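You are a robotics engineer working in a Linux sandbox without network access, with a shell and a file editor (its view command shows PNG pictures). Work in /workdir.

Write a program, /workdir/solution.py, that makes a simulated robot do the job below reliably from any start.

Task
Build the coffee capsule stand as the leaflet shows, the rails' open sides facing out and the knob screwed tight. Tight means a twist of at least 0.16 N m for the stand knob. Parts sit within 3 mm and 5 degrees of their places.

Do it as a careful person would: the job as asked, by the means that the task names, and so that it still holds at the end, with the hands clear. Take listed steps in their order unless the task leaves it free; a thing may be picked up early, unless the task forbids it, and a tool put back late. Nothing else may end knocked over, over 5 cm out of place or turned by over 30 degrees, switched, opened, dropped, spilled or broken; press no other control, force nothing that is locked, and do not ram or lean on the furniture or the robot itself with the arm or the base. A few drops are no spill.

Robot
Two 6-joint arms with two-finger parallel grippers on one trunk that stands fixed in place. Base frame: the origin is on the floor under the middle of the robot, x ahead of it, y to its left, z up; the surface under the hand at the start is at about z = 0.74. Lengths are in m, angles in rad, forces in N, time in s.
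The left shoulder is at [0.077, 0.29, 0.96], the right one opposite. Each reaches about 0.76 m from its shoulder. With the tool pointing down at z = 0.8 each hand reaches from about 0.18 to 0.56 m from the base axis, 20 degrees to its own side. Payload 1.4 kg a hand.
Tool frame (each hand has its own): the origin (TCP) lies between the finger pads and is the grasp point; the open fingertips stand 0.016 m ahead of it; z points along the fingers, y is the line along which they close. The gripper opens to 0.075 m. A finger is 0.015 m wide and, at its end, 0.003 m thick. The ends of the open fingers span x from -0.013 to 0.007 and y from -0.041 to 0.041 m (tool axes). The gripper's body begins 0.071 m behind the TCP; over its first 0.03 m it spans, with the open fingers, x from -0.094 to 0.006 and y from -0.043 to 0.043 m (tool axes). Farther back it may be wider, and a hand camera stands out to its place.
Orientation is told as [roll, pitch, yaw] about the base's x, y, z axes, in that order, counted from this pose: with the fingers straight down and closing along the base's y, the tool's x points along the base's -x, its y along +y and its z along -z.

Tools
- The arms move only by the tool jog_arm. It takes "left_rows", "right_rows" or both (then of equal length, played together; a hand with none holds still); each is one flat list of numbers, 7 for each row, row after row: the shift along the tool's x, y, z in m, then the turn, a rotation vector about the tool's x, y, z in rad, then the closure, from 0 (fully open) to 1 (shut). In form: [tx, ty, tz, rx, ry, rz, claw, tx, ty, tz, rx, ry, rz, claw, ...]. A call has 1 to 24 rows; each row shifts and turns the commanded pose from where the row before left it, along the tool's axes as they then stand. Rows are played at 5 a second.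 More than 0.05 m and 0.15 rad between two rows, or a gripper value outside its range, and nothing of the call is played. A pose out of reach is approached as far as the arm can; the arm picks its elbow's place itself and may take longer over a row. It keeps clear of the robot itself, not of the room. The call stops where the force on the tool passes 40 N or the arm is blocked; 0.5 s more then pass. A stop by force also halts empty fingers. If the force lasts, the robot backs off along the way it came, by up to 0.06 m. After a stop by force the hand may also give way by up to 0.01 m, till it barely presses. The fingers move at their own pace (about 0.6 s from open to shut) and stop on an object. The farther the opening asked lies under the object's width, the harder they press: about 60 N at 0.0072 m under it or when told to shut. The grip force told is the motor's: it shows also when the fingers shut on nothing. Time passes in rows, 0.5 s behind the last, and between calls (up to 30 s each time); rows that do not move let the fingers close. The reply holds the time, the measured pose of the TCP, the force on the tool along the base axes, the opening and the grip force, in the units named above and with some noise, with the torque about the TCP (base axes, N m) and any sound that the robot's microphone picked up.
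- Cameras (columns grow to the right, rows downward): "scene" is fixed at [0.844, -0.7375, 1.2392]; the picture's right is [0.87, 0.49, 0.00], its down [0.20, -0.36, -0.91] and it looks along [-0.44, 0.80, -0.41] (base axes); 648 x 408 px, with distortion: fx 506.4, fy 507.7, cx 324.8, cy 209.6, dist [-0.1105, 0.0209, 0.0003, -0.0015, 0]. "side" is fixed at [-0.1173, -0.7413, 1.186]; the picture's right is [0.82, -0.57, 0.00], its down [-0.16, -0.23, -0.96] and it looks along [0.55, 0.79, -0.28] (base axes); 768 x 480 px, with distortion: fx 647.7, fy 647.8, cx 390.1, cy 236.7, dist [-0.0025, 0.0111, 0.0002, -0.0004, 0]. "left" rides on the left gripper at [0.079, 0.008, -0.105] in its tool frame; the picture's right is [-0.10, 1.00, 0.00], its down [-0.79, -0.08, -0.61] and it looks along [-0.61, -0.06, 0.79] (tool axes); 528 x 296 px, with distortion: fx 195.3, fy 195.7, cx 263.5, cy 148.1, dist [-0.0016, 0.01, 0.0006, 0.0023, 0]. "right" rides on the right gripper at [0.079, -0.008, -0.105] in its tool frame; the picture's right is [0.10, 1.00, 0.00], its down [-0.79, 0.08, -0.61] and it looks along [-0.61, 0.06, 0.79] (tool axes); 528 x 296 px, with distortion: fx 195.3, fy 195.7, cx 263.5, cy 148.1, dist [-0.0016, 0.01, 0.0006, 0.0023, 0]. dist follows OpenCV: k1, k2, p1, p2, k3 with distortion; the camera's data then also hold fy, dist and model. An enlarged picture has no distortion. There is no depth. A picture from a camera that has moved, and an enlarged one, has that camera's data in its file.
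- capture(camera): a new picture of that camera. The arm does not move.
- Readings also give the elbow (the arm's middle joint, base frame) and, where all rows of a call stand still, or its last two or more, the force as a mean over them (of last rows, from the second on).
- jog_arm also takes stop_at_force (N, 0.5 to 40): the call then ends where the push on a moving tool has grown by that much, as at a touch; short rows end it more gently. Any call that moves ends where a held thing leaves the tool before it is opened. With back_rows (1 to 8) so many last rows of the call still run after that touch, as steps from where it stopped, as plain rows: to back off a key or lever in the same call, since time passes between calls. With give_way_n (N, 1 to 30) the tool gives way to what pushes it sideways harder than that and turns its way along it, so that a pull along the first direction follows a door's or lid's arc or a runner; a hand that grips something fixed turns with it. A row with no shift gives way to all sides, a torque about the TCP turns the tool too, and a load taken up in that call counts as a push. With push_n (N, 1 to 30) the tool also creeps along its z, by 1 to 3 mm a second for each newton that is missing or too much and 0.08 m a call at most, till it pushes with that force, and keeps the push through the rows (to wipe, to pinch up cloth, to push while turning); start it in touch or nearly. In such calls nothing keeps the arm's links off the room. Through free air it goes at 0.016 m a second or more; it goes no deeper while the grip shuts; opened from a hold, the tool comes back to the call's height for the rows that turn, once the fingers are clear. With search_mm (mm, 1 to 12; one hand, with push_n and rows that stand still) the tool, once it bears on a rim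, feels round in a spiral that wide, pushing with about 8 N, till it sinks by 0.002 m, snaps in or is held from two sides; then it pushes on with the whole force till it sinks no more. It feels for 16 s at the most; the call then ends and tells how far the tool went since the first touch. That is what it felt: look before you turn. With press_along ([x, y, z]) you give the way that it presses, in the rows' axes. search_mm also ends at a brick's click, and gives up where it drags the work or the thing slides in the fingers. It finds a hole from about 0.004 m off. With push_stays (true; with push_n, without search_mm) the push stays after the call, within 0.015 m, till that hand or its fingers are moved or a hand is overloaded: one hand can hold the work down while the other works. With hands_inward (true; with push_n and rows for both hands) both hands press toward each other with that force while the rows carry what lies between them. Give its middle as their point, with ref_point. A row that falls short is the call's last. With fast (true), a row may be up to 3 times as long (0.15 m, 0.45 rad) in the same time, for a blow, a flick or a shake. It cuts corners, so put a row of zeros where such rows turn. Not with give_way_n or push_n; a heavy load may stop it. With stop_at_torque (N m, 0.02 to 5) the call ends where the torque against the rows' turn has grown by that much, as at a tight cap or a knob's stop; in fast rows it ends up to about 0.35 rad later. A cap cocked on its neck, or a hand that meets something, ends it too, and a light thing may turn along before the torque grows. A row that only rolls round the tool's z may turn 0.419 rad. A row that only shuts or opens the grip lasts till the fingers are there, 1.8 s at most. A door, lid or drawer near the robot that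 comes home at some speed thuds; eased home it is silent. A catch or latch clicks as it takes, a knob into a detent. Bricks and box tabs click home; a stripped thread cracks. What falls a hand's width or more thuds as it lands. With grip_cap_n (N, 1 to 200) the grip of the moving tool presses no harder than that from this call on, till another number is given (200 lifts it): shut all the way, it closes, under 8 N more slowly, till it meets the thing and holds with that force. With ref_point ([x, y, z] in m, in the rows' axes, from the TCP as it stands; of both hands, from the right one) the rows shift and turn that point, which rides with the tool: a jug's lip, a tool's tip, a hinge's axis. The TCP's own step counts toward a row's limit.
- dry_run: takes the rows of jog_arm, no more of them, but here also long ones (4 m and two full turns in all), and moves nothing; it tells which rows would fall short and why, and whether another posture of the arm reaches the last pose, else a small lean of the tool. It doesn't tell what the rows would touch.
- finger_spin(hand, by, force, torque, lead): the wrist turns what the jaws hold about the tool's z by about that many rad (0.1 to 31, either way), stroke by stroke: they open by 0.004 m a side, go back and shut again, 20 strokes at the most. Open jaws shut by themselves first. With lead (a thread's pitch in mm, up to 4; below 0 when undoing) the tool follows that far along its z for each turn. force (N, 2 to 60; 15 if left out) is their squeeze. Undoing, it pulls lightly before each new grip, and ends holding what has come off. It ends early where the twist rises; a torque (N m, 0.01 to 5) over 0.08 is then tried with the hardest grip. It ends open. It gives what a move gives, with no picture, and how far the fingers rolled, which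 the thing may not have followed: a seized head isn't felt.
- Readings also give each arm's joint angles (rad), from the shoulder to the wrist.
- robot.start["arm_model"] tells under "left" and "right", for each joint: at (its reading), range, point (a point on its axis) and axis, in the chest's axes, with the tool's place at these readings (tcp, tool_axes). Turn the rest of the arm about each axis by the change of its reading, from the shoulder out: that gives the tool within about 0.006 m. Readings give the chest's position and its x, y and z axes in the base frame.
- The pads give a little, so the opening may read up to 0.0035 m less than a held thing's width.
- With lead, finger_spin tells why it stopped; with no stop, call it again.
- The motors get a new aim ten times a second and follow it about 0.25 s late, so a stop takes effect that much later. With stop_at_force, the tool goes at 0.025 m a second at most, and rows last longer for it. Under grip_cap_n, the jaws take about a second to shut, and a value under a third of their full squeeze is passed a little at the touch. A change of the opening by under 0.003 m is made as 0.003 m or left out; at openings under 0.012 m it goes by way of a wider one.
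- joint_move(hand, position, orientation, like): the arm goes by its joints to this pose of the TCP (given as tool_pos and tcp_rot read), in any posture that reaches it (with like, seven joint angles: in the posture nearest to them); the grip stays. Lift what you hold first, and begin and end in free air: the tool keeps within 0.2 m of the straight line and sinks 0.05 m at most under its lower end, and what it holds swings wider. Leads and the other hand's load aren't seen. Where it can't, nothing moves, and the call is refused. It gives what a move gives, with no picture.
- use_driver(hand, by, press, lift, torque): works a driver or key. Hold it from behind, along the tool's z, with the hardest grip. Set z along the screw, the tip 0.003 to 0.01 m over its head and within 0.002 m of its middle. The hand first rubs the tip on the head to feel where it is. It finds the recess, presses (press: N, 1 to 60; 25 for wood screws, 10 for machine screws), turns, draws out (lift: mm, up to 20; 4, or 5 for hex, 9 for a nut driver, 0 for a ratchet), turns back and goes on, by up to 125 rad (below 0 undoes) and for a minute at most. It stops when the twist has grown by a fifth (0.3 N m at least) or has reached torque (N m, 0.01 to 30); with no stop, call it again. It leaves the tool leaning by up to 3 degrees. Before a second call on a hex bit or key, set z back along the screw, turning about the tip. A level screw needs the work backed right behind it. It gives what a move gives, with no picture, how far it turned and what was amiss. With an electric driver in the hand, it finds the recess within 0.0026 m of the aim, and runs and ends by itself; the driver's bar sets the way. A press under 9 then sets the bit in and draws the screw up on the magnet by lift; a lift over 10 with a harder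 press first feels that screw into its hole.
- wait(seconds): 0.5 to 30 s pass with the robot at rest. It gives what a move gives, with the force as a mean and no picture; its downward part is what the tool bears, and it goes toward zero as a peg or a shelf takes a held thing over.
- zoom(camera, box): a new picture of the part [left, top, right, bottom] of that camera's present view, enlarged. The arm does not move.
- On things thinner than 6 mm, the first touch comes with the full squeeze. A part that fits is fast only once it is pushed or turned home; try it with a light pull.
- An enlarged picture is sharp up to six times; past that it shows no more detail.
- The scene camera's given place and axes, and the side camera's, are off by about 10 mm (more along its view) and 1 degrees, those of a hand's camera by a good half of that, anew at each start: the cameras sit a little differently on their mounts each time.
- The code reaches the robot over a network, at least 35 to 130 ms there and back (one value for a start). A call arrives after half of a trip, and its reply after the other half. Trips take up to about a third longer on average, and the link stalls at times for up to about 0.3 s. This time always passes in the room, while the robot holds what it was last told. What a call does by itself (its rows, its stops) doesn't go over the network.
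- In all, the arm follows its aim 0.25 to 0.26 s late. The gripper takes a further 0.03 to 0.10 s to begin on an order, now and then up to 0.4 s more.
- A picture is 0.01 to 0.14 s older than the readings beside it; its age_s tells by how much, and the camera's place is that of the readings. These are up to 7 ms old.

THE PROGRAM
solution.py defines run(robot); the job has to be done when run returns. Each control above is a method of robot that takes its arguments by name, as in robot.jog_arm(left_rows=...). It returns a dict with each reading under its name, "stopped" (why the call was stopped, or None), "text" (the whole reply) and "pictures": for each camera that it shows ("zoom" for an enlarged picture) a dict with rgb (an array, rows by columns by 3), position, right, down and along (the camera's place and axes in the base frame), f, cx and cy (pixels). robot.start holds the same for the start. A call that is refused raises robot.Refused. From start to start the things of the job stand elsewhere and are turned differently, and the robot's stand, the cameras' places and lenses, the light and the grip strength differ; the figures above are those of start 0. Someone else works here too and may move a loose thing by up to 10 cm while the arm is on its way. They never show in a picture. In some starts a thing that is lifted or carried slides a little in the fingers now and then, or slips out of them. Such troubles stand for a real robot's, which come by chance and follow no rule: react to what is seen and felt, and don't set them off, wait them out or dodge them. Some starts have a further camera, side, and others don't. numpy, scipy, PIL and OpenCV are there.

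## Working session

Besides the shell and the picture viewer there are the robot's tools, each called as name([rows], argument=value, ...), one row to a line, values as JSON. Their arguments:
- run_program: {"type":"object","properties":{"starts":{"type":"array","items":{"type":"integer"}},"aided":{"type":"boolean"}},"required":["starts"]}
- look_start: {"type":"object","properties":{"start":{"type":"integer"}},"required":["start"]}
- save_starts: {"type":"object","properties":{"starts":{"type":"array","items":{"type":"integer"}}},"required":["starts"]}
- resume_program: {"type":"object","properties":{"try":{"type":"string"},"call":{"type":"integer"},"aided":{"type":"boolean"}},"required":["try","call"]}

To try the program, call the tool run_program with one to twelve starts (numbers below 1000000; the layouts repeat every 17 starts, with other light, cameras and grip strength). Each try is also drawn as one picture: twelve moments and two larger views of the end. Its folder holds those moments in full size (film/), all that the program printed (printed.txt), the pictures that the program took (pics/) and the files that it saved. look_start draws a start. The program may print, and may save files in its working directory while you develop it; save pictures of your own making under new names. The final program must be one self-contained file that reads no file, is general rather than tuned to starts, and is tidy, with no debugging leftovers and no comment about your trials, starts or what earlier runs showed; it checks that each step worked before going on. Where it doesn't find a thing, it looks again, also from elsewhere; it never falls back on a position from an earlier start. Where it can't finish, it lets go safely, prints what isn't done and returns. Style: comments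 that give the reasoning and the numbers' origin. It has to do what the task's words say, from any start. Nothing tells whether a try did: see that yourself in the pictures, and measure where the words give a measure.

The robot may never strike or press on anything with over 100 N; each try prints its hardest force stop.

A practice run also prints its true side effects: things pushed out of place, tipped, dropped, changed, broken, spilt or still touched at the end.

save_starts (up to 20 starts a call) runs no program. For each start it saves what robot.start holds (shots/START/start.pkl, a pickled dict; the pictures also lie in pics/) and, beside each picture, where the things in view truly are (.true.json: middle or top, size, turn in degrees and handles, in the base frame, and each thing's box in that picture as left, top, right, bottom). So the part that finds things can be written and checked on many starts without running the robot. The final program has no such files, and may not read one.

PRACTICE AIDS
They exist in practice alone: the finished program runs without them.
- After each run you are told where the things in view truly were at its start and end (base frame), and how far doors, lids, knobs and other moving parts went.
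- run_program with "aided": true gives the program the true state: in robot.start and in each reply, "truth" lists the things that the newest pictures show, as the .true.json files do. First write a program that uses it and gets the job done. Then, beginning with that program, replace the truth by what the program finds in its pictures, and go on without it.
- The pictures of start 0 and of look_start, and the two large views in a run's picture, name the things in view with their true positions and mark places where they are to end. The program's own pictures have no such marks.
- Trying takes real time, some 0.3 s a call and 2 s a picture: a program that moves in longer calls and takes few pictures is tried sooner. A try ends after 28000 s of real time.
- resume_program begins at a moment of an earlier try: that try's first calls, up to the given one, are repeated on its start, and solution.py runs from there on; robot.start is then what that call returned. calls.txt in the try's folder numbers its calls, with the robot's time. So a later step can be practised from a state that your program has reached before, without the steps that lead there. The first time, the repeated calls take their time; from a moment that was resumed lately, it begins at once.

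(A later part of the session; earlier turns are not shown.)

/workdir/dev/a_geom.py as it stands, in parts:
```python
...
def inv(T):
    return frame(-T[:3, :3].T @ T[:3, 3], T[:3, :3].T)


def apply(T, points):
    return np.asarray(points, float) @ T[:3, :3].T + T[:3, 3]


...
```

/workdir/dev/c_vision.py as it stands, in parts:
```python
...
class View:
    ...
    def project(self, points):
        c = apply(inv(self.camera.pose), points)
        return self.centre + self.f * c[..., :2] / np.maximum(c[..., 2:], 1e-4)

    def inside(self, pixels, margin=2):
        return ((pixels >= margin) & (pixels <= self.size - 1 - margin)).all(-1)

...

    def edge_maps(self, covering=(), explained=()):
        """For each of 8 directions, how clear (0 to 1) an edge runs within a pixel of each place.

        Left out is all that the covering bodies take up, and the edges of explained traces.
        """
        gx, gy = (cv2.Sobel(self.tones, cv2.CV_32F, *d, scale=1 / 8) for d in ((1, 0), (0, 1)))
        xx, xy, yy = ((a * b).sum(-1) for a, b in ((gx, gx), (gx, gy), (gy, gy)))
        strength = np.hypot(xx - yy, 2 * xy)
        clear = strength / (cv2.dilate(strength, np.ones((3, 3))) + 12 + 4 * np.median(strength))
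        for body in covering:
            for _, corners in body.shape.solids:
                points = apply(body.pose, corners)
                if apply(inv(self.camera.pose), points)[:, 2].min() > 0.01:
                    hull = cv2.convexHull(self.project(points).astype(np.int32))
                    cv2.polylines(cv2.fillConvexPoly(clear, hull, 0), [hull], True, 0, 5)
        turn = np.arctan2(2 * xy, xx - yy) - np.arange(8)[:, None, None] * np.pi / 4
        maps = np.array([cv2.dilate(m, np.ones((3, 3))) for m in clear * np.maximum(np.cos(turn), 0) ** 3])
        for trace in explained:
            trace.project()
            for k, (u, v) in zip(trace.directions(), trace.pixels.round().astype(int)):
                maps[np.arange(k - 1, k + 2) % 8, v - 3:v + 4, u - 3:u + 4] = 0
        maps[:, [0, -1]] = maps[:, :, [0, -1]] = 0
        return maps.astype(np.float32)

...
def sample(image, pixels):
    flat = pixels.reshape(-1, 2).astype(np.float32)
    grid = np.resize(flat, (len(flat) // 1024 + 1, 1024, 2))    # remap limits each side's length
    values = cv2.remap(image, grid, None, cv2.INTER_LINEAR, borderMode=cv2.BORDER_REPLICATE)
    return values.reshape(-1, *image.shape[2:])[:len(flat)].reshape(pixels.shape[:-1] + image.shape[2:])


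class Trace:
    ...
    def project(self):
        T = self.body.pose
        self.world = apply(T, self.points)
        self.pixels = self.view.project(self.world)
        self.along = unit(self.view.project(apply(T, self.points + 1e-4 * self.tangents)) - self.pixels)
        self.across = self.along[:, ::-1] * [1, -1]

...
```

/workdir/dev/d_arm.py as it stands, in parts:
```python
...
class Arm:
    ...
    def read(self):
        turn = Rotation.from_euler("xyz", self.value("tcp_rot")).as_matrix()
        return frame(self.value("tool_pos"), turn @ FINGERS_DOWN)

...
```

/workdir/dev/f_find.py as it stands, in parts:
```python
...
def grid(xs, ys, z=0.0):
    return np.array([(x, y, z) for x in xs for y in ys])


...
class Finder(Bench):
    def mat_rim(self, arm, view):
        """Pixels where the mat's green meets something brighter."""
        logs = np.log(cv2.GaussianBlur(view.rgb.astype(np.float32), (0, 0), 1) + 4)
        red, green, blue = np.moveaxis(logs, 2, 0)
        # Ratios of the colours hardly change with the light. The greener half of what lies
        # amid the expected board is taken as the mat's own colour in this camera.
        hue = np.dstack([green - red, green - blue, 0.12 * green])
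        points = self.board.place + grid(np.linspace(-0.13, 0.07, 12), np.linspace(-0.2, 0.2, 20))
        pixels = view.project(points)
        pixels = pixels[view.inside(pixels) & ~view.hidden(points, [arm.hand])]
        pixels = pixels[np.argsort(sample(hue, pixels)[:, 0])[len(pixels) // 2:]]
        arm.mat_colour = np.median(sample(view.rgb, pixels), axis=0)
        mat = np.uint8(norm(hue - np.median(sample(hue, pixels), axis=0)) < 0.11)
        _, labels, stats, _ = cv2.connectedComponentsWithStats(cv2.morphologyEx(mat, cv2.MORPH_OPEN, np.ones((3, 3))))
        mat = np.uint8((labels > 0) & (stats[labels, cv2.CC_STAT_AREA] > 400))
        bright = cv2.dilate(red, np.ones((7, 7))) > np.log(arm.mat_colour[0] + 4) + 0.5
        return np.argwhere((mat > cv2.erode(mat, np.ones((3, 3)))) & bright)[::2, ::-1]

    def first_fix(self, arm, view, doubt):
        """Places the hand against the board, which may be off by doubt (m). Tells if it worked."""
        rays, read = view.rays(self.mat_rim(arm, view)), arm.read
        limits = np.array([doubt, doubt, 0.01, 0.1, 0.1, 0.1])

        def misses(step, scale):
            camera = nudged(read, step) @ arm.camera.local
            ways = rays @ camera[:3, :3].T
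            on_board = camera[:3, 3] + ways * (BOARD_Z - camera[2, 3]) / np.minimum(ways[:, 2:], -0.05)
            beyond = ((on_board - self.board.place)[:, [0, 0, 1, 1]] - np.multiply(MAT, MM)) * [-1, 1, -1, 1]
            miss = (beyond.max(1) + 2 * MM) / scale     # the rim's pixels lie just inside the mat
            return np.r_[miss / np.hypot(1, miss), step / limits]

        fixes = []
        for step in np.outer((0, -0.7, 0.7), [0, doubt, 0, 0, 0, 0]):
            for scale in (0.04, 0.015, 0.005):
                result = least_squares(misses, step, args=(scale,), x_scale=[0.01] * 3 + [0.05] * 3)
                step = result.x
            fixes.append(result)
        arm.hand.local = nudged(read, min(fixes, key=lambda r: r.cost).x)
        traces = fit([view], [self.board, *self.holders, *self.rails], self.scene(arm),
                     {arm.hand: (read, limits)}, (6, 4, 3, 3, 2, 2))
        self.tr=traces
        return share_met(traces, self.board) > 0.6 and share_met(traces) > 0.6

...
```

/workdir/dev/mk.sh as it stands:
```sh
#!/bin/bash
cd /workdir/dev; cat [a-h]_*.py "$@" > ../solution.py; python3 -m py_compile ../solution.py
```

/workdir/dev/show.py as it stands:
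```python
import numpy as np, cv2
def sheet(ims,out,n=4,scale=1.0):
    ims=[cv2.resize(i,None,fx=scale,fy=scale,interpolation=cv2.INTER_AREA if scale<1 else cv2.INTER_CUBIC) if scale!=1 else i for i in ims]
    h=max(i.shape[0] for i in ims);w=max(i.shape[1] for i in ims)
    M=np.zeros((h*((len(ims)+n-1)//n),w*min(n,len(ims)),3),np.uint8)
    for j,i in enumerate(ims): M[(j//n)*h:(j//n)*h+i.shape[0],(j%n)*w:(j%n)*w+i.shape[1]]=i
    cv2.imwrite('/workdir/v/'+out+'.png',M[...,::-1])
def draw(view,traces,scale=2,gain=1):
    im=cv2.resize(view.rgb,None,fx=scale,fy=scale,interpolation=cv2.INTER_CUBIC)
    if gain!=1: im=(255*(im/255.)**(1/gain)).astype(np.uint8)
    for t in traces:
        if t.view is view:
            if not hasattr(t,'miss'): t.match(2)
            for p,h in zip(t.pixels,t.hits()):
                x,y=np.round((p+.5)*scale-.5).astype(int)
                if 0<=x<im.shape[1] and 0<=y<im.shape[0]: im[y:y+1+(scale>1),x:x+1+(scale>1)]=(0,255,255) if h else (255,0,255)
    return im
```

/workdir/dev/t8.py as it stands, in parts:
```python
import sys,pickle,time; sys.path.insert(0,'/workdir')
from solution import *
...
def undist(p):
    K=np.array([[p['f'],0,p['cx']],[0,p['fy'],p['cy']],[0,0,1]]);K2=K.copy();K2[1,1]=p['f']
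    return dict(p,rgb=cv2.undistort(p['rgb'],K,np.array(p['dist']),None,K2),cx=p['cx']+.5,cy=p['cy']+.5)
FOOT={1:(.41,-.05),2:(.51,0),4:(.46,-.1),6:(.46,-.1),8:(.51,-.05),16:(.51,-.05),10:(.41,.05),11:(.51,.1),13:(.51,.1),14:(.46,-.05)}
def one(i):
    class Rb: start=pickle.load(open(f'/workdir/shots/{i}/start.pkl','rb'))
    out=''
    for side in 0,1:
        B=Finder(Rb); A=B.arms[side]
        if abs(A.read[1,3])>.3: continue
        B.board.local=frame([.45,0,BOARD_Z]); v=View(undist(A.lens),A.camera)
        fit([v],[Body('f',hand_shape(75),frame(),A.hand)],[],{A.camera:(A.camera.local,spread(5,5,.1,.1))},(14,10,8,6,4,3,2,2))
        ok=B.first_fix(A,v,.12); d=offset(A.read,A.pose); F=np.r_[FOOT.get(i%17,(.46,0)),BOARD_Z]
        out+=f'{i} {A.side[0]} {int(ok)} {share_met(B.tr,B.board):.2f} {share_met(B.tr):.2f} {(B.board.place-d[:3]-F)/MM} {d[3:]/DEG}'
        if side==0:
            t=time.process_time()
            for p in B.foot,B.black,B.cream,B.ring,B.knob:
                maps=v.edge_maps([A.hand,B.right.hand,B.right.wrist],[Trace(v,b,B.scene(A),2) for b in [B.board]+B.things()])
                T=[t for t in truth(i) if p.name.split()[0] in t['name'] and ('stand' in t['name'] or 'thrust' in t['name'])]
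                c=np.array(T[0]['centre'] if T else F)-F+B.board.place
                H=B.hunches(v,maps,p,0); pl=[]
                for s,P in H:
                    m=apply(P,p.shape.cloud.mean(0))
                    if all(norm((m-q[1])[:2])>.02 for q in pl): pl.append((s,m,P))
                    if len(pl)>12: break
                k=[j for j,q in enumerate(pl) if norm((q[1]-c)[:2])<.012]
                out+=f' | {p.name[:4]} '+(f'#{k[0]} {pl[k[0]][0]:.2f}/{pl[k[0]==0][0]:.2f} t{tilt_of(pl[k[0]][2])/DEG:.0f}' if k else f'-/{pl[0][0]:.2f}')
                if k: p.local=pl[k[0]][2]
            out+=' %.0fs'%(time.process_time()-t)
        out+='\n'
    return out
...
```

View /workdir/v/a.png

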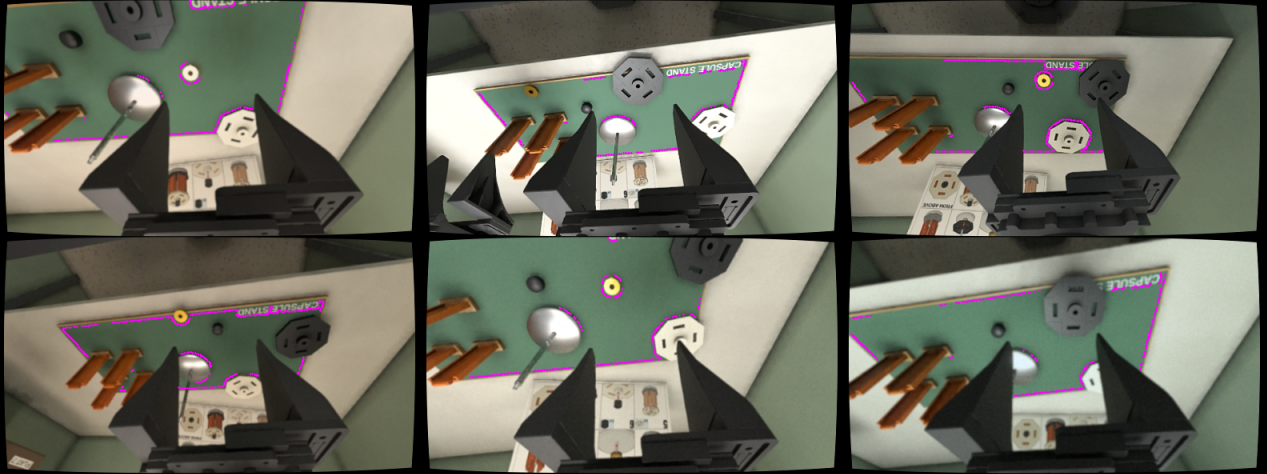

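```bash
cd /workdir/dev && python3 - <<'E'
s=open('f_find.py').read()
a=s.index("        _, labels, stats, _ = cv2.conn"); b=s.index("    def first_fix")
s=s[:a]+'''        mat = cv2.morphologyEx(mat, cv2.MORPH_OPEN, np.ones((3, 3)))
        # Things on the mat bite into its outline; its own edges lie on the convex hull.
        rim = [np.zeros((0, 2))]
        for contour in cv2.findContours(mat, cv2.RETR_EXTERNAL, cv2.CHAIN_APPROX_NONE)[0]:
            if cv2.contourArea(contour) > 400:
                sides, pixels = ConvexHull(contour[:, 0]).equations, contour[::3, 0]
                rim.append(pixels[(pixels @ sides[:, :2].T + sides[:, 2]).max(1) > -2])
        rim = np.vstack(rim)
        return rim[view.inside(rim, 8) & (sample(view.uncovered([arm.hand]), rim) > 0)]

'''+s[b:]
s=s.replace('"""Pixels where the mat\'s green meets something brighter."""','"""Pixels on the outline of the mat\'s green."""')
s=s.replace('''        for step in np.outer((0, -0.7, 0.7), [0, doubt, 0, 0, 0, 0]):
''','''        for start in doubt * grid((-0.4, 0, 0.4), (-0.7, 0, 0.7)):
            step = np.r_[start, 0, 0, 0]
''')
open('f_find.py','w').write(s)
s=open('c_vision.py').read()
a=s.index("        for body in covering:"); b=s.index("        turn = np.arctan2(2 * xy")
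s=s[:a]+"        clear *= self.uncovered(covering)\n"+s[b:]
s=s.replace('''    def edge_maps(self''','''    def uncovered(self, bodies):
        """An image that is 0 on the bodies and right beside them, and 1 elsewhere."""
        image = np.ones(self.rgb.shape[:2], np.float32)
        for body in bodies:
            for _, corners in body.shape.solids:
                points = apply(body.pose, corners)
                if apply(inv(self.camera.pose), points)[:, 2].min() > 0.01:
                    hull = cv2.convexHull(self.project(points).astype(np.int32))
                    cv2.polylines(cv2.fillConvexPoly(image, hull, 0), [hull], True, 0, 7)
        return image

    def edge_maps(self''')
open('c_vision.py','w').write(s)
s=open('t8.py').read()
s=s.replace("if side==0:","if side==0 and os.environ.get('P'):").replace("import sys,","import os,sys,").replace("rgb=cv2.undistort(p['rgb'],K,np.array(p['dist']),None,K2)","rgb=cv2.remap(p['rgb'],*cv2.initUndistortRectifyMap(K,np.array(p['dist']),None,K2,(528,296),cv2.CV_32FC1),1,borderMode=cv2.BORDER_REPLICATE)")
open('t8.py','w').write(s)
E
./mk.sh; OMP_NUM_THREADS=1 python3 t8.py $(seq 0 16)
```

```text
2
0 l 1 .91 .82 [-3.6 -9.1 -1.7] [2.4 1.7 4.2]
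1 l 1 .90 .80 [-0.3 -5.5 -1.9] [1.1 1.2 2.1]
1 r 1 .84 .89 [-0.4  1.  -0. ] [-0.9  .1 -1.7]
2 l 1 .92 .82 [ .5 -2.1  .9] [ 1.3 -0.9 -1. ]
2 r 1 .87 .81 [ 4.4 -0.1  8. ] [-0.5 -0.1 -0.7]
3 l 1 .88 .83 [ 4.  10.3  .3] [-3.5 -3.4  2.2]
3 r 1 .92 .90 [-0.2 -1.5 -1.2] [-0.8 -1.4  1.8]
4 l 1 .94 .83 [  1.  -11.6  -0.9] [1.6 4.5 6.6]
5 l 1 .89 .77 [ 4.3  3.3 -1.9] [-3.6 -1.3  2.2]
6 l 1 .92 .72 [ -0.3 -13.6   2.4] [ 1.4  1.5 -1.6]
7 l 1 .84 .80 [ .2  .3 -0.4] [ .6 -1.5 -0.9]
7 r 1 .90 .93 [ 1.6 -1.8 -1.6] [ 1.2 -0.9  1.8]
8 l 1 .86 .77 [ 8.7  9.9 -0.9] [-4.7 -3.2 -2.4]
9 l 1 .84 .81 [-3.1 -8.3 -0.8] [ 3.7  2.2 -3.2]
9 r 1 .89 .92 [-0.4  3.1 -1.4] [ .2  .5 -0.7]
10 l 0 .55 .44 [  5.3 -30.8  -2.1] [-0.7  .8 -2.2]
11 l 1 .93 .85 [-0.8 -2.  -0.6] [ 2.4 -0.6 -4.8]
11 r 1 .86 .81 [-1.8  8.3  .8] [-4.1  1.   2.7]
12 l 1 .86 .83 [-0.1 -2.6 -1.7] [ .2  .7 -0.9]
12 r 1 .89 .85 [ 1.1 -4.6 -1.3] [-0.6 -3.2  4.8]
13 l 1 .94 .80 [ .7 -1.7 -1.7] [-0.1 -0.7 -0.9]
13 r 1 .92 .87 [ .9  5.1 -2.4] [-0.8  2.1 -2.9]
15 l 1 .83 .75 [-0.7 -6.6 -1.2] [ 1.5  .5 -3.1]
15 r 1 .96 .88 [-4.  11.3 -1. ] [-4.9  2.9  3.1]
16 l 1 .81 .77 [ 3.6 -0.7  2.1] [-0.4 -0.5  . ]
16 r 1 .88 .89 [ .9 -1.4 -2.3] [ .8  3.4 -0.9]
```

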